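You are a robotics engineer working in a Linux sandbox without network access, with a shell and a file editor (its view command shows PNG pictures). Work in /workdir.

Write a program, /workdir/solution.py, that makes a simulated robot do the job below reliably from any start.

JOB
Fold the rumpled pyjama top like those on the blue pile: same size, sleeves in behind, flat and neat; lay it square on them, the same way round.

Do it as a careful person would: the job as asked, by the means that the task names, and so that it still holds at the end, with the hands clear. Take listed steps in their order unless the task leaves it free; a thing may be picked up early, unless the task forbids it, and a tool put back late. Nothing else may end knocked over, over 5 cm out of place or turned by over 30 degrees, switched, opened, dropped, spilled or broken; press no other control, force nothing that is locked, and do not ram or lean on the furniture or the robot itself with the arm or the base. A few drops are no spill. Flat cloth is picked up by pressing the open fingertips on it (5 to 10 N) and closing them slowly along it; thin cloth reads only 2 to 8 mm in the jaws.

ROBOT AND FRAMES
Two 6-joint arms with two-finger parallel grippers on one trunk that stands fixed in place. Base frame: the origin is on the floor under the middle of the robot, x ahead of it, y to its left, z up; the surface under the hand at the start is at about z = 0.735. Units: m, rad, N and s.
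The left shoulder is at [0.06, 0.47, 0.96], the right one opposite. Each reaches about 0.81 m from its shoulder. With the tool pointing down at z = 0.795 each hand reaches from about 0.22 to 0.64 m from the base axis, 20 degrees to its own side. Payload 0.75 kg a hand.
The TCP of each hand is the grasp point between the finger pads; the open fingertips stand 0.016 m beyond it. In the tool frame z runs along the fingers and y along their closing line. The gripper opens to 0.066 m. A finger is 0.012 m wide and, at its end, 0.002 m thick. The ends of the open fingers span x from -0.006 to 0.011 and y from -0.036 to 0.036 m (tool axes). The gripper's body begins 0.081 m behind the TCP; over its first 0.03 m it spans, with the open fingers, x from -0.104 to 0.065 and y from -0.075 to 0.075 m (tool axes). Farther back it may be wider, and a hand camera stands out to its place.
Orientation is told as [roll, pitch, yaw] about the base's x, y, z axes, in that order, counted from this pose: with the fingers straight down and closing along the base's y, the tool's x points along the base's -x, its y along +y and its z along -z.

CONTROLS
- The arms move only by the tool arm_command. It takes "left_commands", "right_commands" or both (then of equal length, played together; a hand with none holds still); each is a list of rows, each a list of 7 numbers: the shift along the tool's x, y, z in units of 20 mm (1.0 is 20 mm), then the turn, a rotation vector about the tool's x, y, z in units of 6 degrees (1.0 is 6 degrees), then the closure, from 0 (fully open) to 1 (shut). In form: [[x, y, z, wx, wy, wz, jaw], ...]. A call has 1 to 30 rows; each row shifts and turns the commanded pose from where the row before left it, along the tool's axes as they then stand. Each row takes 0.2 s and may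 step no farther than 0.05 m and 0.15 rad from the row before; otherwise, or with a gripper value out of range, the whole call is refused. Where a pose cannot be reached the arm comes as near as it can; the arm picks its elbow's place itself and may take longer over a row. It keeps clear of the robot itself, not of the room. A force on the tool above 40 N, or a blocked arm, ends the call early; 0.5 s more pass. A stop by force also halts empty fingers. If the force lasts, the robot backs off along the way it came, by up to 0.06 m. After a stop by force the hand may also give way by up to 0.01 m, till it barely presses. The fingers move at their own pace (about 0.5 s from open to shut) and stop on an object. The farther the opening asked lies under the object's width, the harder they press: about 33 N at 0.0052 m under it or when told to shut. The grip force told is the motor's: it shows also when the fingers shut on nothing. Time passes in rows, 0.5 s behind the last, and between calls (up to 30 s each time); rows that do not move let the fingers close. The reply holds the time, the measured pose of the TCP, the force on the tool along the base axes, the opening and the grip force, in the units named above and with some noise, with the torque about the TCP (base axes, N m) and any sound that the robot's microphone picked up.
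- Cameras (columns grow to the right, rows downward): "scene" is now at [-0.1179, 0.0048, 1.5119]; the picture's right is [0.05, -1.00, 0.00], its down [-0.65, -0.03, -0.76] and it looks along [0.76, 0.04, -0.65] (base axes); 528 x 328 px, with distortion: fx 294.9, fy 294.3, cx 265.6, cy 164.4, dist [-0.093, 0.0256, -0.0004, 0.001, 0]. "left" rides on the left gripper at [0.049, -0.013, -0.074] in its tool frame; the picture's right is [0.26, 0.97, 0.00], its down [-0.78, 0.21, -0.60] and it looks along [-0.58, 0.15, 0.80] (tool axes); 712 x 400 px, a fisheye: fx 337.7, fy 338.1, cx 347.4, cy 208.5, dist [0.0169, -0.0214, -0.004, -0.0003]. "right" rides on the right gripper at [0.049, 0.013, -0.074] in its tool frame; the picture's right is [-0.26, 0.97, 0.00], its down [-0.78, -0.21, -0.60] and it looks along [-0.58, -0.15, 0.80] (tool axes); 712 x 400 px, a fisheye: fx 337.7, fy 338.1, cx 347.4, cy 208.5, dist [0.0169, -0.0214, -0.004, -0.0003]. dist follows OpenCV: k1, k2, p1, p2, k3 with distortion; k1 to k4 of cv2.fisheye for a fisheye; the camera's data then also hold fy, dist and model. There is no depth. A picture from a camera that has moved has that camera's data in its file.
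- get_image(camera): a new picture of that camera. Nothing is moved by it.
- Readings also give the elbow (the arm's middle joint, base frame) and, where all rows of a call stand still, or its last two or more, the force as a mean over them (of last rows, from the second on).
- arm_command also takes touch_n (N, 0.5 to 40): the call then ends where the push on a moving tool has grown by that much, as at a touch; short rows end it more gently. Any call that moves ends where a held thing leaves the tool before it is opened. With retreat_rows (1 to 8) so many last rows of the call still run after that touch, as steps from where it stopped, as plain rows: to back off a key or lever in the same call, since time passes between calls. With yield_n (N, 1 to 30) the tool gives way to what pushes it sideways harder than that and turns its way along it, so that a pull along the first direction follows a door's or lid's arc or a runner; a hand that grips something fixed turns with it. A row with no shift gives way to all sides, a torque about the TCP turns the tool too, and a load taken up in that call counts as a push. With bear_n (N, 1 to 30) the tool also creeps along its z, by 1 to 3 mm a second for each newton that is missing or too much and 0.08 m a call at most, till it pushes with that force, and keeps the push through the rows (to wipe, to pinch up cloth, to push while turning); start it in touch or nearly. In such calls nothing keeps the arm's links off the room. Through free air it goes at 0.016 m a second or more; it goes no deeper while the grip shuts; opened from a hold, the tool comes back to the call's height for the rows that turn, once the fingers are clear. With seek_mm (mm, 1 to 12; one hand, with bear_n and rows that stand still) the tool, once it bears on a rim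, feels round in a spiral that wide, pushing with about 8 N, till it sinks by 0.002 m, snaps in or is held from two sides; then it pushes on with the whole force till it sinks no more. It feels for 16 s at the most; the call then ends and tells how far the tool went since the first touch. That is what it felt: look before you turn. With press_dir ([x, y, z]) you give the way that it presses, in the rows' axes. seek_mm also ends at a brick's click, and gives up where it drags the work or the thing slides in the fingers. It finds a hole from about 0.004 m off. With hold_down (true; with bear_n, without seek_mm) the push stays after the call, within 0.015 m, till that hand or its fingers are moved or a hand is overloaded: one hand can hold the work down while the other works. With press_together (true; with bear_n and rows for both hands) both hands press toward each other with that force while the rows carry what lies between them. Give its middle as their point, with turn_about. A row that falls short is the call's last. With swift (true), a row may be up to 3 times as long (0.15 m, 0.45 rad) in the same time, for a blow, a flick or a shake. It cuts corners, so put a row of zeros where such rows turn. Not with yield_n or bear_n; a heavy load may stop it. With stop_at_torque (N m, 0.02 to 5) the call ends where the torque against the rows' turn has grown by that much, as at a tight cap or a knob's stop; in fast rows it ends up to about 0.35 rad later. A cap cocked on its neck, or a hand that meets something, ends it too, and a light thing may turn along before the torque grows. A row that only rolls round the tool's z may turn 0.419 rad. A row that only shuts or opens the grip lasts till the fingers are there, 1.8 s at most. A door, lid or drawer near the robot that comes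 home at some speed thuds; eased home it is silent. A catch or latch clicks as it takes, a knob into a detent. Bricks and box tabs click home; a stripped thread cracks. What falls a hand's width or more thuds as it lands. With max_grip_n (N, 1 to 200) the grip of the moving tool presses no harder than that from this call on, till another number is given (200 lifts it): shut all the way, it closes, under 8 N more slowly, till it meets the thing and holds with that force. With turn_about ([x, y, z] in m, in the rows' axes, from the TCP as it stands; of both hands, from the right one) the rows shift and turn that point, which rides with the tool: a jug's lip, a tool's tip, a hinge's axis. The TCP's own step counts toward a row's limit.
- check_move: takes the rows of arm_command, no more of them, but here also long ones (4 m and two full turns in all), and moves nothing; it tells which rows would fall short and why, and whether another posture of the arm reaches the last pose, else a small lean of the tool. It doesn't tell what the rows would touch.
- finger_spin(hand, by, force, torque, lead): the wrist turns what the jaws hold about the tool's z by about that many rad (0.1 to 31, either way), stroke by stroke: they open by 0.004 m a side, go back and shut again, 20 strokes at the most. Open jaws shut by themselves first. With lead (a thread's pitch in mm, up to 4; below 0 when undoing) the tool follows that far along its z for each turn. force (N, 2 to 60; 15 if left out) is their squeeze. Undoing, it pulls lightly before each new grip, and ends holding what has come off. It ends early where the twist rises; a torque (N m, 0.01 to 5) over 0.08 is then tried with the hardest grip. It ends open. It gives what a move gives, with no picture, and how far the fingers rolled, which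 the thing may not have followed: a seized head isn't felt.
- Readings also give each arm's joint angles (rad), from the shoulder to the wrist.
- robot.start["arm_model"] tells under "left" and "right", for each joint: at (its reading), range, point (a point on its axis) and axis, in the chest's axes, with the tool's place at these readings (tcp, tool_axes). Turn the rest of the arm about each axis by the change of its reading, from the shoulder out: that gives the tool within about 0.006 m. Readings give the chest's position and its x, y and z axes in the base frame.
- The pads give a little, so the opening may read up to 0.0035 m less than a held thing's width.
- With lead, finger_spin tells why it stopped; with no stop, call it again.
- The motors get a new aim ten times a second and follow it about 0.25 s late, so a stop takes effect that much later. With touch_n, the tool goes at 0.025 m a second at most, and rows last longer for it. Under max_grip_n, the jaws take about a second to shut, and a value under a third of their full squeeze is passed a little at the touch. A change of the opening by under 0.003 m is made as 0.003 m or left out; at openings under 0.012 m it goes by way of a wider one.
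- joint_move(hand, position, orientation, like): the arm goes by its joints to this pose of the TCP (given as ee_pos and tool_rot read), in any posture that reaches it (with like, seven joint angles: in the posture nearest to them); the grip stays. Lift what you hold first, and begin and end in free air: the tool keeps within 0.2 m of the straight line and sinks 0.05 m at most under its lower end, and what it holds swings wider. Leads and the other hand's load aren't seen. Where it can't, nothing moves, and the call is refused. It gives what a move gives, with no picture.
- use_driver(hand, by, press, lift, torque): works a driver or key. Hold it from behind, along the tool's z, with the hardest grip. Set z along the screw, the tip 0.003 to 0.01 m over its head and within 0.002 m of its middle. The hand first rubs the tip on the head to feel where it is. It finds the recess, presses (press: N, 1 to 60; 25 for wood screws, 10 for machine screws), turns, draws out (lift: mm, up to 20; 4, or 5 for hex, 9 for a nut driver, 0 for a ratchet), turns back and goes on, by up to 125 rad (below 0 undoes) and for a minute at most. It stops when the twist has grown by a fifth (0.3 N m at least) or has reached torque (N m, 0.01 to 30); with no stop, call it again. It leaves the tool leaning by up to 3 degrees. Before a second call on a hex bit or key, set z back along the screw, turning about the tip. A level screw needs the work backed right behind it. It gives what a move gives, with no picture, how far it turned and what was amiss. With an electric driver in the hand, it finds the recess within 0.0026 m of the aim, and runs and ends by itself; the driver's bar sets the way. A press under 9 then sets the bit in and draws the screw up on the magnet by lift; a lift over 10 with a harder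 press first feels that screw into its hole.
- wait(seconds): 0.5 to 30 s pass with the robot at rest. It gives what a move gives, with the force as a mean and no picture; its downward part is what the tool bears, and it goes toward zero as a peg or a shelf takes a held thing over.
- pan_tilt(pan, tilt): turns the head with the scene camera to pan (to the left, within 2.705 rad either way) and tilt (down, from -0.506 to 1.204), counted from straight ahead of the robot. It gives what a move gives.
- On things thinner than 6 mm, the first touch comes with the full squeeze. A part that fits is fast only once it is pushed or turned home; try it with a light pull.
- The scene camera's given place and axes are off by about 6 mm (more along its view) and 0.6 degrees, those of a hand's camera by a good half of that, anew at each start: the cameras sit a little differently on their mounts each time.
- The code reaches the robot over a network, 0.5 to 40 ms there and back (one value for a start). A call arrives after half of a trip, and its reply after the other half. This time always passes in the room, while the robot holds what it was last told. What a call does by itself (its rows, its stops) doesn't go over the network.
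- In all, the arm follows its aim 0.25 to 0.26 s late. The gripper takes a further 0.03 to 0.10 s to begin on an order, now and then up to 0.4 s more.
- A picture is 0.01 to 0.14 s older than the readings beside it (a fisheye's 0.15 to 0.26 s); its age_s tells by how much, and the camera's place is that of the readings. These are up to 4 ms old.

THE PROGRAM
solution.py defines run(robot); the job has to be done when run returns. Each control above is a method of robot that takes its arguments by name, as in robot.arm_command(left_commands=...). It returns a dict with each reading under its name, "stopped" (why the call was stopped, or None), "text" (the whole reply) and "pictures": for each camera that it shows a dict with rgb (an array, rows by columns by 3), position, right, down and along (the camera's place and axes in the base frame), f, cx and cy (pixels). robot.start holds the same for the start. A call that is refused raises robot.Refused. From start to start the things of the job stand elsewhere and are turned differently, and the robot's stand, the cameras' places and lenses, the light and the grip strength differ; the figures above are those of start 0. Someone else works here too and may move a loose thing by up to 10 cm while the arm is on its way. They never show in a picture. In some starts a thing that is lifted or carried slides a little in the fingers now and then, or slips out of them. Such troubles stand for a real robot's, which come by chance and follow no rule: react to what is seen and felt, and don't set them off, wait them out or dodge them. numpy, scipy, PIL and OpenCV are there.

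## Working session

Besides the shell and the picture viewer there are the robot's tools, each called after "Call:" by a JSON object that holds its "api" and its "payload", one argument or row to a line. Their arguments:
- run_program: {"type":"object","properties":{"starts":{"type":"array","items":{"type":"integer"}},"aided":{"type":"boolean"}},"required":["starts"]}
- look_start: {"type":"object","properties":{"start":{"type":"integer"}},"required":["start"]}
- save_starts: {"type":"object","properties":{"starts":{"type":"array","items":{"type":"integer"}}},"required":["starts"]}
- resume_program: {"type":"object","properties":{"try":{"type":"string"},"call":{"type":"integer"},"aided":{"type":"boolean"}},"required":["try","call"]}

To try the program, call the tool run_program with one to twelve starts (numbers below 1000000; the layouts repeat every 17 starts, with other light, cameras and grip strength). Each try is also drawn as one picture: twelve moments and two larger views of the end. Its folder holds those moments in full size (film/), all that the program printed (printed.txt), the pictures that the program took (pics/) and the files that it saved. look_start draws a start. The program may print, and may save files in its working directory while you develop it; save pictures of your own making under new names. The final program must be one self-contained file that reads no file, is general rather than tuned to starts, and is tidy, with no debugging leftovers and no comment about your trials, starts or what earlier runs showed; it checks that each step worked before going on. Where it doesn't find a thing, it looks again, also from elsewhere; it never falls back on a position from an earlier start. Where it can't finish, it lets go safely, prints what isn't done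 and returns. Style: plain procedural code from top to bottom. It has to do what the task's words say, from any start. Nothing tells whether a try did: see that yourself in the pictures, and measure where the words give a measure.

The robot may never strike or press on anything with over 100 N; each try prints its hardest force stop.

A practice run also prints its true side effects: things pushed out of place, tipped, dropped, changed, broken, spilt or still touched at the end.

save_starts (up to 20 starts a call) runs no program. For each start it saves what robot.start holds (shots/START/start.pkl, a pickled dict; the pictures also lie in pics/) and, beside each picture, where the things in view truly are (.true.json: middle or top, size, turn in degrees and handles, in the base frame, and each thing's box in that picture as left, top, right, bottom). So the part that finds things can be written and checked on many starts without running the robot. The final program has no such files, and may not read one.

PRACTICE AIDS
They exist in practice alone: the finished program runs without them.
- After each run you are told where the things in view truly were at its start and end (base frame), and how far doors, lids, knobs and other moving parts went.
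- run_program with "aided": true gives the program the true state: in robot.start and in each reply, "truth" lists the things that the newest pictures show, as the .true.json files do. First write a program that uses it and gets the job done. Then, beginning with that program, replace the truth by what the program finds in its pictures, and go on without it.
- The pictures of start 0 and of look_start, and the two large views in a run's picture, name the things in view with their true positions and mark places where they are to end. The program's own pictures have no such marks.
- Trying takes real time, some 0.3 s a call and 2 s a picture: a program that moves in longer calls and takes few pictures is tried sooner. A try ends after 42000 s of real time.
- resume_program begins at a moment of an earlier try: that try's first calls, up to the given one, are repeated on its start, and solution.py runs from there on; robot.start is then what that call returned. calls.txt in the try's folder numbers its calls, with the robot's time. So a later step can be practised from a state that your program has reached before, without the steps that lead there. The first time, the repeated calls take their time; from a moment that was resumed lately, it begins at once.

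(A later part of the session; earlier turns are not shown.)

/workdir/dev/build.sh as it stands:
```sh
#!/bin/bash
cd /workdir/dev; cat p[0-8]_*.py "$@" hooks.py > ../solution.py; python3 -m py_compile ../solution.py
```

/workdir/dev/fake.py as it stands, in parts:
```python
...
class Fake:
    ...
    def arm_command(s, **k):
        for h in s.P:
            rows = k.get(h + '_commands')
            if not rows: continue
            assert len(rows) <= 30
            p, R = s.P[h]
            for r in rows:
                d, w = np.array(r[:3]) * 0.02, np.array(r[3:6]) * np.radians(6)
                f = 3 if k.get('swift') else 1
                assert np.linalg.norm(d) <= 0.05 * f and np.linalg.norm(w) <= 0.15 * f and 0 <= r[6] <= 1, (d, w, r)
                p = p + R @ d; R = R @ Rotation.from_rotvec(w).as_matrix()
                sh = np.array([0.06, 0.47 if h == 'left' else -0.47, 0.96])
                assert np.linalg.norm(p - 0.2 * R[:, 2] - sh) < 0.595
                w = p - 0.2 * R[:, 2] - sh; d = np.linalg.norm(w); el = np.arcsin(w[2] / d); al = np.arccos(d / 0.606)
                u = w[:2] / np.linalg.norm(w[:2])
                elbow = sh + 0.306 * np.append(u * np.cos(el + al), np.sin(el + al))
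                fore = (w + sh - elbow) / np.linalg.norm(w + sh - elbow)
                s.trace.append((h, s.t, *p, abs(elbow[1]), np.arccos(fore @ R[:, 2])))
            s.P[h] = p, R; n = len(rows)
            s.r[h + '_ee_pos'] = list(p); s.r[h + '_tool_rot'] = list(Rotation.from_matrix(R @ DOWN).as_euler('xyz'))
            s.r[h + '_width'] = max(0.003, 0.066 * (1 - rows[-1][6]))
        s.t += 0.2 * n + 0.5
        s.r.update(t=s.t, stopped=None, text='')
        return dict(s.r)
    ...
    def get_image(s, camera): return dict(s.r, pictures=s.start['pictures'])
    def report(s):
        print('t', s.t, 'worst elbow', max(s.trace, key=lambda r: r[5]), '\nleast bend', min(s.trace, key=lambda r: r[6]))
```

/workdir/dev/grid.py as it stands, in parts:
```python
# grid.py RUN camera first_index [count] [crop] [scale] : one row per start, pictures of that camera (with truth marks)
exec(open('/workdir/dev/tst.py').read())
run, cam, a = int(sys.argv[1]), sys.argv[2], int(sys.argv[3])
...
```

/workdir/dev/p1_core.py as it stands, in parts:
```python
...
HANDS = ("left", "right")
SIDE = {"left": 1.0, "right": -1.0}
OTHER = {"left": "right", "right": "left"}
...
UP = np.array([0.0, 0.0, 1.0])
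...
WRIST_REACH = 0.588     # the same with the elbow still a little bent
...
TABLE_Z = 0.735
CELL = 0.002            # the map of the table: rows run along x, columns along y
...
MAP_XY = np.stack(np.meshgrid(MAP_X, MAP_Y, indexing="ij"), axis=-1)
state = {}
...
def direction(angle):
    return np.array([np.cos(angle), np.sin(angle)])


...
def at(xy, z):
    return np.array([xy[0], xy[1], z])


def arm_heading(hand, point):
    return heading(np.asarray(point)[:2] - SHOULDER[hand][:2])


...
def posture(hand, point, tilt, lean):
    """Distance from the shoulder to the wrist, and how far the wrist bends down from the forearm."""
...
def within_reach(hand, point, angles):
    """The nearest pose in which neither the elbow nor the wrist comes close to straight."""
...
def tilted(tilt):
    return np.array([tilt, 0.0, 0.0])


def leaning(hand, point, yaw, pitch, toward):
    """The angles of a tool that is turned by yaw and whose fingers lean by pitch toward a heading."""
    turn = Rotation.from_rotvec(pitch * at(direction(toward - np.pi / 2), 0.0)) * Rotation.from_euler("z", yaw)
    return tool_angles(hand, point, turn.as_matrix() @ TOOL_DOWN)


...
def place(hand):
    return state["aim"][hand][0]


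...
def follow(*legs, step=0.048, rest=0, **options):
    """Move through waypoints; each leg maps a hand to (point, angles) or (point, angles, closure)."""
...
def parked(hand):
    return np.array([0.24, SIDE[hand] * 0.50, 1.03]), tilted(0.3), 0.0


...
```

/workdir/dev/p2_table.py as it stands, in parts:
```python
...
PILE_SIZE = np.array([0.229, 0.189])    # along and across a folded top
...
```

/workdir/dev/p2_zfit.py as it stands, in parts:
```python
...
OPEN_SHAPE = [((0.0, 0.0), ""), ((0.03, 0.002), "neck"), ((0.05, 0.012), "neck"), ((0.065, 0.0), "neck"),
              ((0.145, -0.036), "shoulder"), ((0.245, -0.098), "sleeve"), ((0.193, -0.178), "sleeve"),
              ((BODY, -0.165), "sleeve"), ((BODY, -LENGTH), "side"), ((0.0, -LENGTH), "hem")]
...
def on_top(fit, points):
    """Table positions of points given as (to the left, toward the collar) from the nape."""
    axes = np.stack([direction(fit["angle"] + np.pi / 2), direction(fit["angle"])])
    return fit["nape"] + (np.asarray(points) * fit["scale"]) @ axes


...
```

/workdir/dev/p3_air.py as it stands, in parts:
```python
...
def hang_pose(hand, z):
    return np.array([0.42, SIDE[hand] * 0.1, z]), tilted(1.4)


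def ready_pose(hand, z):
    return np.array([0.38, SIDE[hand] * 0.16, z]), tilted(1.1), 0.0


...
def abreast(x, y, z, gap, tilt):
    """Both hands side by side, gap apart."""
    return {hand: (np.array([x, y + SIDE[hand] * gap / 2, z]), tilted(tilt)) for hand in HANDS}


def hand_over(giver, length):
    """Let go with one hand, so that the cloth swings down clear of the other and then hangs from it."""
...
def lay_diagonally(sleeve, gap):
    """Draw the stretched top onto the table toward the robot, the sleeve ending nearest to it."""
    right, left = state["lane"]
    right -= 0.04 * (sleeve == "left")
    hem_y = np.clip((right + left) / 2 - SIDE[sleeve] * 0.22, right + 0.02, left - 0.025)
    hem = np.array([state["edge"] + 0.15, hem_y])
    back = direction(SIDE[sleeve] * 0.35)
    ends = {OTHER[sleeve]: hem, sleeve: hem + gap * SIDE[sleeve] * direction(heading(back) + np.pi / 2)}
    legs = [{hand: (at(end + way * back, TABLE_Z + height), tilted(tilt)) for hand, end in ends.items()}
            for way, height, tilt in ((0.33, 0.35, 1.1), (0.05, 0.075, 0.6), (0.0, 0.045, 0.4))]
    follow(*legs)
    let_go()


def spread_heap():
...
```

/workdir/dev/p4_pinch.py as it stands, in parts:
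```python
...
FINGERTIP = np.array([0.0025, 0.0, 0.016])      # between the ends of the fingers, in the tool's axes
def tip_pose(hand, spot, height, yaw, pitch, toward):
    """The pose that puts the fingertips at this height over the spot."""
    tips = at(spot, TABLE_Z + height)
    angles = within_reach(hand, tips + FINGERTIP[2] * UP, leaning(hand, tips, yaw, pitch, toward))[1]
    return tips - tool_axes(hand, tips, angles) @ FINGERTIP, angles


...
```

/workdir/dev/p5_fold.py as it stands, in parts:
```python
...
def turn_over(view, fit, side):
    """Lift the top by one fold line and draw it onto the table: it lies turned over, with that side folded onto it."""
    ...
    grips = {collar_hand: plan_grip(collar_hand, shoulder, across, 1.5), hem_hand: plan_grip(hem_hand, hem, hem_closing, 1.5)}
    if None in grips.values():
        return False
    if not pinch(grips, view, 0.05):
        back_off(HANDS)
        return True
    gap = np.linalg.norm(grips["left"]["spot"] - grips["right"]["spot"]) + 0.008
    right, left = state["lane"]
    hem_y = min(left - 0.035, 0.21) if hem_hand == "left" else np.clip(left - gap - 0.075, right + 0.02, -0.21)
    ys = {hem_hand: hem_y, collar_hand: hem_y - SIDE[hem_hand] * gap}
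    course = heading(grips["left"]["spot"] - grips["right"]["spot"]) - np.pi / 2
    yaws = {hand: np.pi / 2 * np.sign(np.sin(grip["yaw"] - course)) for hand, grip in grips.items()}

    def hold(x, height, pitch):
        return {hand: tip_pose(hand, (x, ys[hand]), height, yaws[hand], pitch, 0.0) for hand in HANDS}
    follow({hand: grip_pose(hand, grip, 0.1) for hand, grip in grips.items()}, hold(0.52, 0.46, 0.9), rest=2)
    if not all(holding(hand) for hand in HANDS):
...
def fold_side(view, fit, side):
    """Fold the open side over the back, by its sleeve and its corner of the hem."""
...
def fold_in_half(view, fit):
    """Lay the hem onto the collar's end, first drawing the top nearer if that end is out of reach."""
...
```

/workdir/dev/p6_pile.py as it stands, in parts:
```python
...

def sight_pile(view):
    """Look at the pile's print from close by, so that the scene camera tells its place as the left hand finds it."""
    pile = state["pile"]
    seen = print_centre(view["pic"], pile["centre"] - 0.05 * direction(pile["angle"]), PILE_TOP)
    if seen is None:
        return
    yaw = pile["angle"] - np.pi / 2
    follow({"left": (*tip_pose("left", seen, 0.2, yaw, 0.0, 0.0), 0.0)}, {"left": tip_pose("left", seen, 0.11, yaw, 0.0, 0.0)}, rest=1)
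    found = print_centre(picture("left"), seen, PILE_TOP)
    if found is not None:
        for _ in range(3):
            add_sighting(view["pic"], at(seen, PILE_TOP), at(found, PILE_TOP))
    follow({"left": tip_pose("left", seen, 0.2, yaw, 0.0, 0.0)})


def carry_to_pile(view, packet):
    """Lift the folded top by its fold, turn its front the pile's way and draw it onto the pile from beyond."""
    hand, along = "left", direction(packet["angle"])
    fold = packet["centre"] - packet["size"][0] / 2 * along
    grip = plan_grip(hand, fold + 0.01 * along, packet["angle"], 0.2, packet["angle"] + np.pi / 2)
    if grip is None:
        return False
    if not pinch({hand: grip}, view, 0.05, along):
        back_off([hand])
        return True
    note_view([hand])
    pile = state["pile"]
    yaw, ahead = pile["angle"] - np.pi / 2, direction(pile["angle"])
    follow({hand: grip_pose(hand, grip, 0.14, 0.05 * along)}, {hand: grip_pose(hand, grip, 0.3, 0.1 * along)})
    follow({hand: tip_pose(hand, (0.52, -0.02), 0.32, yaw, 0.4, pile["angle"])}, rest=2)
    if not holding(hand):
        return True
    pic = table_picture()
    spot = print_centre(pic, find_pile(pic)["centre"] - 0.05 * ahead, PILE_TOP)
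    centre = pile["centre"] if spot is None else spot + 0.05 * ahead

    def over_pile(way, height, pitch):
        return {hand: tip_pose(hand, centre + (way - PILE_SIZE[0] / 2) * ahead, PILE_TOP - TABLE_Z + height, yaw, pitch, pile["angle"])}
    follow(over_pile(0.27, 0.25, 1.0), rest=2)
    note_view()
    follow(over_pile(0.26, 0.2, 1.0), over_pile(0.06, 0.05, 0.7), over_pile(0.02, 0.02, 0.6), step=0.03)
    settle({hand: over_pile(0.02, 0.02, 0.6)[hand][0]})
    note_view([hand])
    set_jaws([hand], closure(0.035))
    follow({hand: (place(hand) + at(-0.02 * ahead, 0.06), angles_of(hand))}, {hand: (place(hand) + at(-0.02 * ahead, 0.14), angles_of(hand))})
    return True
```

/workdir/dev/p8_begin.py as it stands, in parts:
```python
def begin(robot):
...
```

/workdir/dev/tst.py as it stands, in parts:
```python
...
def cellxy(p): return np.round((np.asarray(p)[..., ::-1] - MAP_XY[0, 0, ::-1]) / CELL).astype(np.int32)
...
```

```bash
cd /workdir/dev; python3 - <<'E'
s=open('fake.py').read()
s=s.replace("s.trace.append((h, s.t, *p, abs(elbow[1]), np.arccos(fore @ R[:, 2])))","""n = np.array([-u[1], u[0], 0]); dn = np.cross(n, fore); t = R[:, 2]
                q4 = np.arctan2(t @ np.cross(fore, dn), t @ dn); n2 = Rotation.from_rotvec(q4 * fore).apply(n)
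                q6 = np.arctan2(np.cross(n2, R[:, 1]) @ t, n2 @ R[:, 1])
                box = np.array([[x, y, z] for x in (-0.115, 0.065) for y in (-0.075, 0.075) for z in (-0.081, -0.13)]) @ R.T + p
                s.trace.append(dict(h=h, t=round(s.t, 1), p=p, elbow=abs(elbow[1]), q5=np.arccos(fore @ t), q4=abs(q4), q6=abs(q6), low=box[:, 2].min() - 0.735, wall=box[:, 1].max(), d=d, q2=el + al))""")
s=s[:s.index('    def report')]+'''    def report(s, label=''):
        out = []
        for k, f in (('elbow', max), ('q5', min), ('q4', max), ('q6', max), ('low', min), ('wall', max), ('q2', max)):
            if s.trace:
                r = f(s.trace, key=lambda r: r[k]); out.append(f"{k}={r[k]:.3f}{r['h'][0]}@{r['t']}")
        print(label.ljust(26), 't', round(s.t, 1), *out); s.trace = []
'''
open('fake.py','w').write(s)
E
cat > sim1.py <<'E'
exec(open('/workdir/dev/tst.py').read()); exec(open('/workdir/dev/fake.py').read())
def note_view(*a): pass
def hand_offset(*a): return np.zeros(2)
def add_sighting(*a): pass
def poly(fit, shape):
    half = np.array([p for p, _ in shape]); im = np.zeros(MAP_XY.shape[:2], np.uint8)
    cv2.fillPoly(im, [cellxy(on_top(fit, np.vstack([half, half[::-1] * [-1, 1]])))], 1); return im > 0
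def mk(nape, angle, hem=1):
    fit = dict(nape=np.array(nape), angle=np.radians(angle), scale=np.ones(2), shows={('hem', 1): hem, ('hem', -1): hem})
    return dict(mask=poly(fit, OPEN_SHAPE), pic=None, z=0.738), fit
def park(): follow({h: parked(h) for h in HANDS})
_pg = plan_grip
def plan_grip(*a):
    g = _pg(*a)
    if VERB: print('   grip', a[0], a[1], None if g is None else (round(np.degrees(g['yaw'])), round(g['pitch'], 2)), 'closing', round(np.degrees(a[2])))
    return g
VERB = len(sys.argv) > 1
for edge, lane, pile in ((0.25, (-0.28, 0.14), (0.475, 0.272, 23)), (0.25, (-0.28, 0.3), (0.451, 0.435, -30)), (0.25, (-0.28, 0.22), (0.391, 0.321, -3)), (0.25, (-0.28, 0.17), (0.583, 0.31, 32)), (0.30, (-0.23, 0.35), (0.55, 0.48, 0))):
  for sl in ('right', 'left'):
    R = Fake(); begin(R); state.update(edge=edge, lane=lane, pile=dict(centre=np.array(pile[:2]), angle=np.radians(pile[2])))
    print('==', edge, lane, sl); s = SIDE[sl]
    if sl == 'right' and pile[0] == 0.475:
        park(); follow({'left': (np.array([0.48, 0.0, 0.8]), within_reach('left', np.array([0.48, 0, 0.83]), tilted(0))[1])}); follow({'left': hang_pose('left', 1.4), 'right': ready_pose('right', 1.12)}); R.report('heap')
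        hand_over('left', 0.27); R.report('hand over')
    follow(abreast(0.5, -0.04, 1.22, 0.51, 1.2)); R.trace = []
    lay_diagonally(sl, 0.51); ends = {h: place(h)[:2] + [0.02, 0] for h in HANDS}; park(); R.report('diag ' + str(ends[sl].round(2)) + str(ends[OTHER[sl]].round(2)))
    ang = s * (51 + 20); side = -int(s)
    view, fit = mk((0, 0), ang, 0); fit['nape'] = ends[OTHER[sl]] - on_top(fit, (side * 0.15, -0.42)); view, fit = mk(fit['nape'], ang, 0)
    turn_over(view, fit, side); y = place(sl)[1] + s * 0.042; park(); R.report('turn1 nape y %.3f' % y)
    view, fit = mk((edge + 0.02 + 0.095, y), s * 90)
    turn_over(view, fit, side); park(); R.report('turn2')
    r = fold_side(view, fit, side); park(); R.report(f'side {r}')
    table_picture = lambda: None
    cloth_map = lambda *a: (np.roll(view['mask'], int((place(OTHER[sl])[1] - on_top(fit, (0, -0.377))[1]) / CELL), 1),)
    r = fold_in_half(view, fit); hem = place(OTHER[sl])[:2]; park(); R.report(f'half {r} {hem}')
    packet = dict(centre=hem - s * np.array([0, 0.02 + 0.018 + 0.161 - 0.115]), angle=fit['angle'], size=PILE_SIZE)
    print_centre = lambda pic, near, z: near; find_pile = lambda pic: state['pile']; picture = lambda c: None
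    sight_pile(view); park(); R.report('sight')
    r = carry_to_pile(view, packet); park(); R.report(f'carry {r}')
E
python3 sim1.py
```

```text
== 0.25 (-0.28, 0.14) right
heap                       t 8.9 elbow=0.542r@5.6 q5=0.293r@5.6 q4=0.001r@0 q6=0.926r@0 low=0.129l@2.3 wall=0.588l@0 q2=2.215r@5.6
hand over                  t 13.8 elbow=0.506l@11.1 q5=0.241l@11.1 q4=0.000l@11.1 q6=0.000l@11.1 low=0.329l@11.1 wall=0.344l@11.1 q2=1.753l@11.1
diag [ 0.23 -0.36][0.4  0.12] t 24.7 elbow=0.535r@22.0 q5=0.240l@15.9 q4=0.000r@15.9 q6=0.000r@15.9 low=0.094l@15.9 wall=0.588l@22.0 q2=2.218r@22.0
turn1 nape y -0.300        t 45.3 elbow=0.547l@41.8 q5=0.359r@36.3 q4=1.176l@36.3 q6=1.431r@32.6 low=0.091r@36.3 wall=0.588l@41.8 q2=2.203r@41.8
turn2                      t 64.7 elbow=0.547l@61.2 q5=0.355r@55.7 q4=1.176l@55.7 q6=1.084r@52.8 low=0.091l@55.7 wall=0.588l@61.2 q2=2.203r@61.2
side True                  t 81.3 elbow=0.549r@77.8 q5=0.443r@76.1 q4=1.164r@76.1 q6=1.085r@69.5 low=0.069l@74.7 wall=0.588l@77.8 q2=2.204r@77.8
half True [ 0.365 -0.139]  t 100.0 elbow=0.535l@96.5 q5=0.708l@96.5 q4=0.000l@96.5 q6=1.097l@94.6 low=0.070l@94.6 wall=0.588l@96.5 q2=2.201r@96.5
sight                      t 106.9 elbow=0.490l@100.0 q5=1.060l@100.0 q4=0.000l@104.2 q6=0.637l@100.0 low=0.215l@100.0 wall=0.588l@104.2 q2=2.201r@104.2
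carry True                 t 129.6 elbow=0.530l@126.9 q5=0.730l@124.2 q4=1.159l@121.1 q6=1.062l@113.8 low=0.100l@124.2 wall=0.588l@126.9 q2=2.201r@126.9
== 0.25 (-0.28, 0.14) left
diag [0.23 0.18][ 0.4 -0.3] t 11.1 elbow=0.558l@8.4 q5=0.241r@2.7 q4=0.000l@2.7 q6=0.000l@2.7 low=0.101r@2.7 wall=0.588l@8.4 q2=2.230l@8.4
turn1 nape y 0.145         t 31.5 elbow=0.547l@28.0 q5=0.360r@22.5 q4=1.176l@22.5 q6=1.137l@19.0 low=0.091r@22.5 wall=0.588l@28.0 q2=2.203r@28.0
turn2                      t 50.9 elbow=0.547l@47.4 q5=0.360r@41.9 q4=1.146l@41.9 q6=1.082r@39.0 low=0.091r@41.9 wall=0.588l@47.4 q2=2.203r@47.4
side True                  t 67.9 elbow=0.551l@64.4 q5=0.322r@62.7 q4=1.155r@62.7 q6=1.237l@55.9 low=0.054l@55.9 wall=0.588l@64.4 q2=2.203l@64.4
half True [0.366 0.104]    t 83.9 elbow=0.529r@80.6 q5=0.680r@71.3 q4=0.000r@80.6 q6=1.070r@77.3 low=0.092r@78.7 wall=0.588l@80.6 q2=2.201l@80.6
sight                      t 90.8 elbow=0.490l@83.9 q5=1.060l@83.9 q4=0.000r@88.1 q6=0.637l@83.9 low=0.215l@83.9 wall=0.588l@88.1 q2=2.201l@88.1
carry True                 t 118.3 elbow=0.538l@90.8 q5=0.730l@112.9 q4=1.159l@109.8 q6=2.232l@100.9 low=0.051l@97.3 wall=0.588l@115.6 q2=2.201l@115.6
== 0.25 (-0.28, 0.3) right
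diag [ 0.23 -0.25][0.4  0.23] t 10.9 elbow=0.553r@8.4 q5=0.241r@2.7 q4=0.000r@2.7 q6=0.000r@2.7 low=0.097l@2.7 wall=0.588l@8.4 q2=2.226r@8.4
turn1 nape y -0.195        t 31.1 elbow=0.546r@27.8 q5=0.446l@22.3 q4=0.847r@22.3 q6=1.234r@18.8 low=0.091l@22.3 wall=0.588l@27.8 q2=2.202l@27.8
turn2                      t 50.3 elbow=0.546r@47.0 q5=0.446l@41.5 q4=0.834r@41.5 q6=0.989l@38.6 low=0.091l@41.5 wall=0.588l@47.0 q2=2.202l@47.0
side True                  t 67.3 elbow=0.551r@63.8 q5=0.384l@62.1 q4=1.089l@62.1 q6=1.421r@55.1 low=0.062r@55.1 wall=0.588l@63.8 q2=2.203r@63.8
half True [ 0.365 -0.132]  t 85.0 elbow=0.534l@81.5 q5=0.737l@81.5 q4=0.000r@81.5 q6=1.092l@79.6 low=0.075l@79.6 wall=0.588l@81.5 q2=2.201r@81.5
sight                      t 94.3 elbow=0.470l@85.0 q5=0.938l@85.0 q4=0.000r@90.4 q6=2.066l@85.0 low=0.215l@85.0 wall=0.588l@90.4 q2=2.201r@90.4
carry True                 t 119.6 elbow=0.513l@94.3 q5=0.401l@109.9 q4=1.347l@109.9 q6=3.126l@109.9 low=0.104l@113.0 wall=0.615l@114.4 q2=2.201r@115.7
== 0.25 (-0.28, 0.3) left
diag [0.23 0.25][ 0.4  -0.23] t 11.1 elbow=0.553l@8.6 q5=0.241r@2.7 q4=0.000r@2.7 q6=0.000r@2.7 low=0.097r@2.7 wall=0.588l@8.6 q2=2.226l@8.6
turn1 nape y 0.195         t 31.3 elbow=0.546l@28.0 q5=0.446r@22.5 q4=0.847l@22.5 q6=1.234l@19.0 low=0.091l@22.5 wall=0.588l@28.0 q2=2.202r@28.0
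turn2                      t 50.5 elbow=0.546l@47.2 q5=0.446r@41.7 q4=0.834l@41.7 q6=0.989r@38.8 low=0.091l@41.7 wall=0.588l@47.2 q2=2.202r@47.2
side True                  t 67.5 elbow=0.551l@64.0 q5=0.384r@62.3 q4=1.089r@62.3 q6=1.421l@55.3 low=0.062l@55.3 wall=0.588l@64.0 q2=2.203l@64.0
half True [0.365 0.132]    t 85.2 elbow=0.534r@81.7 q5=0.737r@81.7 q4=0.000l@81.7 q6=1.092r@79.8 low=0.075r@79.8 wall=0.588l@81.7 q2=2.201r@81.7
sight                      t 94.5 elbow=0.470l@85.2 q5=0.938l@85.2 q4=0.000l@85.2 q6=2.066l@85.2 low=0.215l@85.2 wall=0.588l@90.6 q2=2.201r@90.6
carry True                 t 121.2 elbow=0.532l@94.5 q5=0.401l@111.5 q4=1.347l@111.5 q6=3.126l@111.5 low=0.071l@100.6 wall=0.615l@116.0 q2=2.201r@117.3
== 0.25 (-0.28, 0.22) right
diag [ 0.23 -0.29][0.4  0.19] t 11.1 elbow=0.549r@8.6 q5=0.241r@2.7 q4=0.000r@2.7 q6=0.000r@2.7 low=0.094l@2.7 wall=0.588l@8.6 q2=2.223r@8.6
turn1 nape y -0.220        t 31.3 elbow=0.546r@28.0 q5=0.491l@22.5 q4=0.800l@22.5 q6=1.296r@19.0 low=0.091r@22.5 wall=0.588l@28.0 q2=2.202l@28.0
turn2                      t 50.5 elbow=0.545r@47.2 q5=0.491l@41.7 q4=0.800l@41.7 q6=0.947l@38.8 low=0.091l@41.7 wall=0.588l@47.2 q2=2.202l@47.2
side True                  t 67.3 elbow=0.551r@63.8 q5=0.425l@62.1 q4=1.000l@62.1 q6=1.308r@55.3 low=0.069l@60.7 wall=0.588l@63.8 q2=2.203r@63.8
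half True [ 0.365 -0.137]  t 85.0 elbow=0.535l@81.5 q5=0.719l@81.5 q4=0.000r@81.5 q6=1.095l@74.7 low=0.072l@79.6 wall=0.588l@81.5 q2=2.201l@81.5
sight                      t 93.1 elbow=0.493l@85.0 q5=0.909l@85.0 q4=0.000r@89.8 q6=1.143l@85.0 low=0.215l@85.0 wall=0.588l@89.8 q2=2.201l@89.8
carry True                 t 117.0 elbow=0.563l@113.7 q5=0.361l@107.9 q4=1.316l@107.9 q6=1.060l@100.0 low=0.105l@111.0 wall=0.588l@113.7 q2=2.210l@113.7
== 0.25 (-0.28, 0.22) left
diag [0.23 0.21][ 0.4  -0.27] t 10.9 elbow=0.556l@8.4 q5=0.241r@2.7 q4=0.000r@2.7 q6=0.000r@2.7 low=0.099r@2.7 wall=0.588l@8.4 q2=2.229l@8.4
turn1 nape y 0.185         t 31.1 elbow=0.546l@27.8 q5=0.429r@22.3 q4=0.894l@22.3 q6=1.176l@18.8 low=0.091r@22.3 wall=0.588l@27.8 q2=2.202r@27.8
turn2                      t 50.3 elbow=0.546l@47.0 q5=0.423r@41.5 q4=0.894l@41.5 q6=1.007r@38.6 low=0.091l@41.5 wall=0.588l@47.0 q2=2.202r@47.0
side True                  t 67.5 elbow=0.550l@64.0 q5=0.369r@62.3 q4=1.129r@62.3 q6=1.475l@55.3 low=0.056l@55.3 wall=0.588l@64.0 q2=2.203l@64.0
half True [0.365 0.132]    t 85.0 elbow=0.534r@81.5 q5=0.732r@71.1 q4=0.000r@81.5 q6=1.092r@79.6 low=0.075r@79.6 wall=0.588l@81.5 q2=2.201l@81.5
sight                      t 93.1 elbow=0.493l@85.0 q5=0.909l@85.0 q4=0.000r@89.8 q6=1.143l@85.0 low=0.215l@85.0 wall=0.588l@89.8 q2=2.201l@89.8
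carry True                 t 119.6 elbow=0.563l@116.3 q5=0.361l@110.5 q4=1.316l@110.5 q6=2.117l@102.8 low=0.071l@99.2 wall=0.588l@116.3 q2=2.210l@116.3
== 0.25 (-0.28, 0.17) right
diag [ 0.23 -0.33][0.4  0.15] t 11.1 elbow=0.542r@8.6 q5=0.241r@2.7 q4=0.000r@2.7 q6=0.000r@2.7 low=0.094l@2.7 wall=0.588l@8.6 q2=2.220r@8.6
turn1 nape y -0.269        t 31.3 elbow=0.546l@28.0 q5=0.413r@22.5 q4=0.950l@22.5 q6=1.374r@19.0 low=0.091l@22.5 wall=0.588l@28.0 q2=2.202r@28.0
turn2                      t 50.5 elbow=0.546l@47.2 q5=0.406r@41.7 q4=0.950l@41.7 q6=1.023r@38.8 low=0.091r@41.7 wall=0.588l@47.2 q2=2.202r@47.2
side True                  t 67.1 elbow=0.549r@63.6 q5=0.490r@61.9 q4=1.041r@61.9 q6=1.152r@55.3 low=0.069r@60.5 wall=0.588l@63.6 q2=2.204r@63.6
half True [ 0.365 -0.138]  t 85.4 elbow=0.535l@81.9 q5=0.715l@81.9 q4=0.000l@81.9 q6=1.096l@75.1 low=0.071l@80.0 wall=0.588l@81.9 q2=2.201l@81.9
sight                      t 91.9 elbow=0.479l@89.4 q5=1.186l@89.4 q4=0.000l@89.4 q6=0.642l@85.4 low=0.215l@85.4 wall=0.588l@89.4 q2=2.201l@89.4
carry True                 t 114.6 elbow=0.513l@91.9 q5=0.796l@109.4 q4=1.000l@106.3 q6=1.060l@98.8 low=0.100l@109.4 wall=0.588l@112.1 q2=2.201l@112.1
== 0.25 (-0.28, 0.17) left
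diag [0.23 0.18][ 0.4 -0.3] t 11.1 elbow=0.558l@8.4 q5=0.241l@2.7 q4=0.000l@2.7 q6=0.000l@2.7 low=0.101r@2.7 wall=0.588l@8.4 q2=2.230l@8.4
turn1 nape y 0.145         t 31.5 elbow=0.547l@28.0 q5=0.360r@22.5 q4=1.165l@22.5 q6=1.143l@19.0 low=0.091l@22.5 wall=0.588l@28.0 q2=2.203r@28.0
turn2                      t 50.9 elbow=0.547l@47.4 q5=0.360r@41.9 q4=1.146l@41.9 q6=1.080r@39.0 low=0.091l@41.9 wall=0.588l@47.4 q2=2.203r@47.4
side True                  t 67.9 elbow=0.551l@64.4 q5=0.323r@62.7 q4=1.163r@62.7 q6=1.240l@55.9 low=0.054l@55.9 wall=0.588l@64.4 q2=2.203l@64.4
half True [0.366 0.105]    t 83.9 elbow=0.529r@80.6 q5=0.681r@71.3 q4=0.000r@80.6 q6=1.071r@78.7 low=0.092r@78.7 wall=0.588l@80.6 q2=2.201r@80.6
sight                      t 90.4 elbow=0.479l@83.9 q5=1.186l@83.9 q4=0.000r@87.9 q6=0.642l@83.9 low=0.215l@83.9 wall=0.588l@87.9 q2=2.201r@87.9
carry True                 t 118.3 elbow=0.538l@90.4 q5=0.796l@113.1 q4=1.000l@110.0 q6=2.232l@100.5 low=0.051l@96.9 wall=0.588l@115.8 q2=2.201r@115.8
== 0.3 (-0.23, 0.35) right
diag [ 0.28 -0.2 ][0.45 0.28] t 11.1 elbow=0.538r@8.6 q5=0.241r@2.7 q4=0.000r@2.7 q6=0.000r@2.7 low=0.095l@2.7 wall=0.588l@8.6 q2=2.209r@8.6
turn1 nape y -0.195        t 31.5 elbow=0.531r@28.2 q5=0.446l@22.5 q4=1.373r@22.5 q6=1.379r@16.3 low=0.091l@22.5 wall=0.588l@28.2 q2=2.201r@28.2
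turn2                      t 50.9 elbow=0.531r@47.6 q5=0.446l@41.9 q4=1.332r@41.9 q6=1.042l@39.0 low=0.091r@41.9 wall=0.588l@47.6 q2=2.201r@47.6
side True                  t 67.5 elbow=0.537r@64.2 q5=0.384l@62.5 q4=0.937l@62.5 q6=1.148r@55.7 low=0.051r@55.7 wall=0.588l@64.2 q2=2.201r@64.2
half True [ 0.414 -0.112]  t 85.0 elbow=0.525l@81.7 q5=0.715l@81.7 q4=0.000r@81.7 q6=1.012l@79.8 low=0.070l@79.8 wall=0.588l@81.7 q2=2.201r@81.7
sight                      t 93.1 elbow=0.473l@85.0 q5=1.078l@85.0 q4=0.000r@89.8 q6=1.594l@85.0 low=0.215l@85.0 wall=0.588l@85.0 q2=2.201r@89.8
carry True                 t 117.6 elbow=0.505l@93.1 q5=0.264l@108.7 q4=0.454l@105.4 q6=1.666l@108.7 low=0.113l@96.4 wall=0.588l@114.5 q2=2.201l@114.5
== 0.3 (-0.23, 0.35) left
diag [0.28 0.3 ][ 0.45 -0.18] t 11.5 elbow=0.524l@9.0 q5=0.240l@2.7 q4=0.000r@2.7 q6=0.000r@2.7 low=0.094r@2.7 wall=0.588l@9.0 q2=2.203l@9.0
turn1 nape y 0.195         t 31.9 elbow=0.531l@28.6 q5=0.446r@22.9 q4=1.373l@22.9 q6=1.365l@19.4 low=0.091l@22.9 wall=0.588l@28.6 q2=2.201l@28.6
turn2                      t 51.3 elbow=0.531l@48.0 q5=0.446r@42.3 q4=1.332l@42.3 q6=1.042r@39.4 low=0.091l@42.3 wall=0.588l@48.0 q2=2.201l@48.0
side True                  t 67.9 elbow=0.537l@64.6 q5=0.384r@62.9 q4=0.937r@62.9 q6=1.148l@56.1 low=0.051l@56.1 wall=0.588l@64.6 q2=2.201l@64.6
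half True [0.414 0.112]    t 85.4 elbow=0.525r@82.1 q5=0.715r@82.1 q4=0.000r@82.1 q6=1.012r@80.2 low=0.070r@80.2 wall=0.588l@82.1 q2=2.201r@82.1
sight                      t 93.5 elbow=0.473l@85.4 q5=1.078l@85.4 q4=0.000r@90.2 q6=1.594l@85.4 low=0.215l@85.4 wall=0.588l@85.4 q2=2.201r@90.2
carry False                t 94.2 elbow=0.440r@93.5 q5=1.343l@93.5 q4=0.000r@93.5 q6=0.000r@93.5 low=0.361l@93.5 wall=0.588l@93.5 q2=2.201r@93.5
```

```bash
cd /workdir/dev; python3 - <<'E'
s=open('p3_air.py').read()
s=s.replace('''    legs = [{hand: (at(end + way * back, TABLE_Z + height), tilted(tilt)) for hand, end in ends.items()}
            for way, height, tilt in ((0.33, 0.35, 1.1), (0.05, 0.075, 0.6), (0.0, 0.045, 0.4))]
    follow(*legs)
''','''    legs = [{hand: (at(end + way * back, TABLE_Z + height), tilted(tilt)) for hand, end in ends.items()}
            for way, height, tilt in ((0.33, 0.35, 1.1), (0.05, 0.075, 0.6), (0.0, 0.045, 0.4))]
    last = legs[-1][sleeve][0]
    last[1] = np.clip(last[1], right - 0.02, left + 0.06)
    follow(*legs)
''')
open('p3_air.py','w').write(s)
s=open('p5_fold.py').read()
s=s.replace("min(left - 0.035, 0.21)","min(left - 0.028, 0.21)")
open('p5_fold.py','w').write(s)
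s=open('p6_pile.py').read()
s=s.replace('''def sight_pile(view):''','''def pile_yaw():
    """The yaw of the left hand when its fingers close along the pile."""
    pile = state["pile"]
    return pile["angle"] - np.pi / 2 * np.sign(pile["angle"] - arm_heading("left", pile["centre"]))


def sight_pile(view):''')
s=s.replace('''    yaw = pile["angle"] - np.pi / 2
''','''    yaw = pile_yaw()
''')
s=s.replace('''    hand, along = "left", direction(packet["angle"])
''','''    hand, along, pile = "left", direction(packet["angle"]), state["pile"]
    yaw, ahead = pile_yaw(), direction(pile["angle"])
''')
s=s.replace('''0.2, packet["angle"] + np.pi / 2)''','''0.2, packet["angle"] + np.pi + yaw - pile["angle"])''')
s=s.replace('''    pile = state["pile"]
    yaw, ahead = pile["angle"] - np.pi / 2, direction(pile["angle"])
''','')
s=s.replace('''    follow({hand: tip_pose(hand, (0.52, -0.02), 0.32, yaw, 0.4, pile["angle"])}, rest=2)''','''    follow({hand: tip_pose(hand, (0.45, 0.05), 0.32, yaw, 0.0, 0.0)}, rest=2)''')
open('p6_pile.py','w').write(s)
E
python3 sim1.py | grep -E "carry|sight"; ./build.sh x4.py
```

```text
sight                      t 107.3 elbow=0.490l@100.4 q5=1.060l@100.4 q4=0.000l@104.6 q6=0.637l@100.4 low=0.215l@100.4 wall=0.588l@104.6 q2=2.201l@104.6
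carry True                 t 130.0 elbow=0.530l@127.3 q5=0.730l@124.6 q4=1.159l@121.5 q6=1.064l@114.2 low=0.100l@124.6 wall=0.588l@127.3 q2=2.201l@127.3
sight                      t 90.8 elbow=0.490l@83.9 q5=1.060l@83.9 q4=0.000r@88.1 q6=0.637l@83.9 low=0.215l@83.9 wall=0.588l@88.1 q2=2.201l@88.1
carry True                 t 118.1 elbow=0.538l@90.8 q5=0.730l@112.7 q4=1.159l@109.6 q6=2.232l@100.9 low=0.051l@97.3 wall=0.588l@115.4 q2=2.201l@115.4
sight                      t 90.3 elbow=0.470l@85.0 q5=0.941l@85.0 q4=0.000r@88.4 q6=1.076l@85.0 low=0.215l@85.0 wall=0.607l@85.0 q2=2.201r@88.4
carry True                 t 119.9 elbow=0.514l@90.3 q5=0.401l@112.0 q4=1.345l@112.0 q6=2.206l@97.3 low=0.102l@115.1 wall=0.663l@116.5 q2=2.201r@117.8
sight                      t 90.5 elbow=0.470l@85.2 q5=0.941l@85.2 q4=0.000l@88.6 q6=1.076l@85.2 low=0.215l@85.2 wall=0.607l@85.2 q2=2.201r@88.6
carry True                 t 112.8 elbow=0.531l@90.5 q5=0.401l@104.9 q4=1.345l@104.9 q6=1.870l@99.7 low=0.088l@95.1 wall=0.663l@109.4 q2=2.201r@110.7
sight                      t 93.1 elbow=0.493l@85.0 q5=0.909l@85.0 q4=0.000l@89.8 q6=1.143l@85.0 low=0.215l@85.0 wall=0.588l@89.8 q2=2.201r@89.8
carry True                 t 116.8 elbow=0.563l@113.5 q5=0.361l@107.7 q4=1.316l@107.7 q6=1.062l@100.0 low=0.105l@110.8 wall=0.588l@113.5 q2=2.210l@113.5
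sight                      t 93.1 elbow=0.493l@85.0 q5=0.909l@85.0 q4=0.000r@89.8 q6=1.143l@85.0 low=0.215l@85.0 wall=0.588l@89.8 q2=2.201l@89.8
carry True                 t 119.4 elbow=0.563l@116.1 q5=0.361l@110.3 q4=1.316l@110.3 q6=2.117l@102.8 low=0.071l@99.2 wall=0.588l@116.1 q2=2.210l@116.1
sight                      t 92.1 elbow=0.479l@89.6 q5=1.186l@89.6 q4=0.000r@89.6 q6=0.642l@85.6 low=0.215l@85.6 wall=0.588l@89.6 q2=2.201l@89.6
carry True                 t 114.4 elbow=0.513l@92.1 q5=0.796l@109.2 q4=1.000l@106.1 q6=1.062l@99.0 low=0.100l@109.2 wall=0.588l@111.9 q2=2.201l@111.9
sight                      t 90.4 elbow=0.479l@83.9 q5=1.186l@83.9 q4=0.000r@87.9 q6=0.642l@83.9 low=0.215l@83.9 wall=0.588l@87.9 q2=2.201r@87.9
carry True                 t 117.9 elbow=0.538l@90.4 q5=0.796l@112.7 q4=1.000l@109.6 q6=2.232l@100.5 low=0.051l@96.9 wall=0.588l@115.4 q2=2.201r@115.4
sight                      t 91.9 elbow=0.475l@85.0 q5=1.078l@85.0 q4=0.000r@89.2 q6=1.548l@85.0 low=0.215l@85.0 wall=0.627l@85.0 q2=2.201r@89.2
carry True                 t 123.5 elbow=0.505l@91.9 q5=0.264l@115.0 q4=0.072l@115.0 q6=2.393l@110.0 low=0.113l@98.0 wall=0.626l@120.8 q2=2.201r@120.8
sight                      t 92.3 elbow=0.475l@85.4 q5=1.078l@85.4 q4=0.000r@89.6 q6=1.548l@85.4 low=0.215l@85.4 wall=0.627l@85.4 q2=2.201r@89.6
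carry True                 t 117.0 elbow=0.537l@92.3 q5=0.264l@108.5 q4=0.849l@97.1 q6=2.393l@101.7 low=0.047l@97.1 wall=0.626l@114.3 q2=2.201r@114.3
```

```bash
cd /workdir/dev; python3 - <<'E'
s=open('p6_pile.py').read()
a=s.index('def pile_yaw():'); b=s.index('def sight_pile(view):')
s=s[:a]+s[b:]
s=s.replace('''    yaw = pile_yaw()
''','''    yaw = pile["angle"] - np.pi / 2
''')
s=s.replace('yaw, ahead = pile_yaw(), direction','yaw, ahead = pile["angle"] - np.pi / 2, direction')
s=s.replace('packet["angle"] + np.pi + yaw - pile["angle"])','packet["angle"] + np.pi / 2)')
s=s.replace('over_pile(0.27, 0.25, 1.0)','over_pile(0.27, 0.25, 0.3)').replace('over_pile(0.26, 0.2, 1.0), over_pile(0.06, 0.05, 0.7), over_pile(0.02, 0.02, 0.6)','over_pile(0.26, 0.2, 0.3), over_pile(0.06, 0.05, 0.4), over_pile(0.02, 0.02, 0.4)').replace('over_pile(0.02, 0.02, 0.6)','over_pile(0.02, 0.02, 0.4)')
open('p6_pile.py','w').write(s)
s=open('p4_pinch.py').read()
s=s.replace('''    """The pose that puts the fingertips at this height over the spot."""
    tips = at(spot, TABLE_Z + height)
    angles = within_reach(hand, tips + FINGERTIP[2] * UP, leaning(hand, tips, yaw, pitch, toward))[1]
''','''    """The pose that puts the fingertips at this height over the spot, leaning more than asked if it has to."""
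    tips = at(spot, TABLE_Z + height)
    point = tips + FINGERTIP[2] * UP
    while (np.cos(toward - arm_heading(hand, tips)) > 0.65 and pitch < 0.75 + 2 * height
           and posture(hand, point, *leaning(hand, tips, yaw, pitch, toward)[:2])[0] > WRIST_REACH):
        pitch += 0.02
    angles = within_reach(hand, point, leaning(hand, tips, yaw, pitch, toward))[1]
''')
open('p4_pinch.py','w').write(s)
E
python3 sim1.py | grep -E "carry|half" | cut -c1-170; ./build.sh x4.py
```

```text
half True [ 0.364 -0.142]  t 100.4 elbow=0.535l@96.9 q5=0.698l@96.9 q4=0.000l@96.9 q6=1.099l@95.0 low=0.068l@95.0 wall=0.588l@96.9 q2=2.201l@96.9
carry True                 t 130.0 elbow=0.519l@127.3 q5=0.689l@124.6 q4=0.609l@124.6 q6=1.064l@114.2 low=0.113l@110.6 wall=0.588l@127.3 q2=2.201l@127.3
half True [0.366 0.104]    t 84.3 elbow=0.529r@81.0 q5=0.680r@71.7 q4=0.000l@81.0 q6=1.070r@74.0 low=0.092r@79.1 wall=0.588l@81.0 q2=2.201l@81.0
carry True                 t 118.1 elbow=0.538l@91.2 q5=0.689l@112.7 q4=0.609l@112.7 q6=2.232l@101.3 low=0.051l@98.6 wall=0.588l@115.4 q2=2.201r@115.4
half True [ 0.365 -0.132]  t 85.0 elbow=0.534l@81.5 q5=0.737l@81.5 q4=0.000l@81.5 q6=1.092l@78.2 low=0.075l@79.6 wall=0.588l@81.5 q2=2.201r@81.5
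carry True                 t 119.6 elbow=0.513l@94.3 q5=0.363l@113.0 q4=0.830l@113.0 q6=3.063l@113.0 low=0.113l@97.6 wall=0.606l@114.4 q2=2.201r@115.7
half True [0.365 0.132]    t 85.2 elbow=0.534r@81.7 q5=0.737r@81.7 q4=0.000l@81.7 q6=1.092r@79.8 low=0.075r@79.8 wall=0.588l@81.7 q2=2.201r@81.7
carry True                 t 120.8 elbow=0.532l@94.5 q5=0.363l@114.2 q4=0.830l@114.2 q6=3.063l@114.2 low=0.071l@100.6 wall=0.606l@115.6 q2=2.201r@116.9
half True [ 0.365 -0.14 ]  t 85.0 elbow=0.535l@81.5 q5=0.709l@81.5 q4=0.000l@81.5 q6=1.097l@78.2 low=0.070l@79.6 wall=0.588l@81.5 q2=2.201r@81.5
carry True                 t 116.8 elbow=0.546l@113.5 q5=0.335l@110.8 q4=0.810l@107.7 q6=1.268l@105.6 low=0.113l@96.4 wall=0.588l@113.5 q2=2.203l@113.5
half True [0.365 0.132]    t 85.2 elbow=0.534r@81.7 q5=0.732r@71.3 q4=0.000l@81.7 q6=1.092r@79.8 low=0.075r@79.8 wall=0.588l@81.7 q2=2.201r@81.7
carry True                 t 119.4 elbow=0.546l@116.1 q5=0.335l@113.4 q4=0.810l@110.3 q6=2.117l@103.0 low=0.071l@99.4 wall=0.588l@116.1 q2=2.203l@116.1
half True [ 0.365 -0.14 ]  t 85.6 elbow=0.535l@82.1 q5=0.705l@82.1 q4=0.000r@82.1 q6=1.098l@78.8 low=0.070l@80.2 wall=0.588l@82.1 q2=2.201l@82.1
carry True                 t 114.8 elbow=0.513l@92.1 q5=0.811l@109.6 q4=0.712l@103.8 q6=1.062l@99.0 low=0.113l@95.4 wall=0.588l@112.3 q2=2.201l@112.3
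half True [0.366 0.105]    t 84.3 elbow=0.529r@81.0 q5=0.681r@71.7 q4=0.000r@81.0 q6=1.071r@79.1 low=0.092r@79.1 wall=0.588l@81.0 q2=2.201r@81.0
carry True                 t 118.3 elbow=0.538l@90.8 q5=0.811l@113.1 q4=0.712l@107.3 q6=2.232l@100.9 low=0.051l@97.3 wall=0.588l@115.8 q2=2.201r@115.8
half True [ 0.414 -0.112]  t 85.2 elbow=0.525l@81.9 q5=0.715l@81.9 q4=0.000r@81.9 q6=1.012l@75.1 low=0.070l@80.0 wall=0.588l@81.9 q2=2.201r@81.9
carry True                 t 117.8 elbow=0.505l@93.3 q5=0.269l@112.0 q4=0.404l@102.1 q6=1.644l@112.0 low=0.113l@96.6 wall=0.588l@114.7 q2=2.201r@114.7
half True [0.414 0.112]    t 85.6 elbow=0.525r@82.3 q5=0.715r@82.3 q4=0.000l@82.3 q6=1.012r@80.4 low=0.070r@80.4 wall=0.588l@82.3 q2=2.201r@82.3
carry False                t 94.4 elbow=0.440r@93.7 q5=1.343r@93.7 q4=0.000l@93.7 q6=0.000l@93.7 low=0.361r@93.7 wall=0.588l@93.7 q2=2.201r@93.7
```

```bash
cd /workdir/dev; sed -i 's/over_pile(0.06, 0.05, 0.4)/over_pile(0.06, 0.05, 0.25)/; s/over_pile(0.02, 0.02, 0.4)/over_pile(0.02, 0.02, 0.25)/g' p6_pile.py; python3 sim1.py | grep -E "carry" | cut -c1-170 | sed -n 3,5p; ./build.sh x4.py
```

```text
carry True                 t 119.6 elbow=0.513l@94.3 q5=0.451l@113.0 q4=0.404l@103.1 q6=2.543l@113.0 low=0.113l@97.6 wall=0.599l@115.7 q2=2.201r@115.7
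carry True                 t 120.8 elbow=0.532l@94.5 q5=0.451l@114.2 q4=0.404l@106.1 q6=2.543l@114.2 low=0.071l@100.6 wall=0.599l@116.9 q2=2.201r@116.9
carry True                 t 116.8 elbow=0.531l@113.5 q5=0.406l@110.8 q4=0.404l@101.9 q6=1.268l@105.6 low=0.113l@96.4 wall=0.588l@113.5 q2=2.201r@113.5
```

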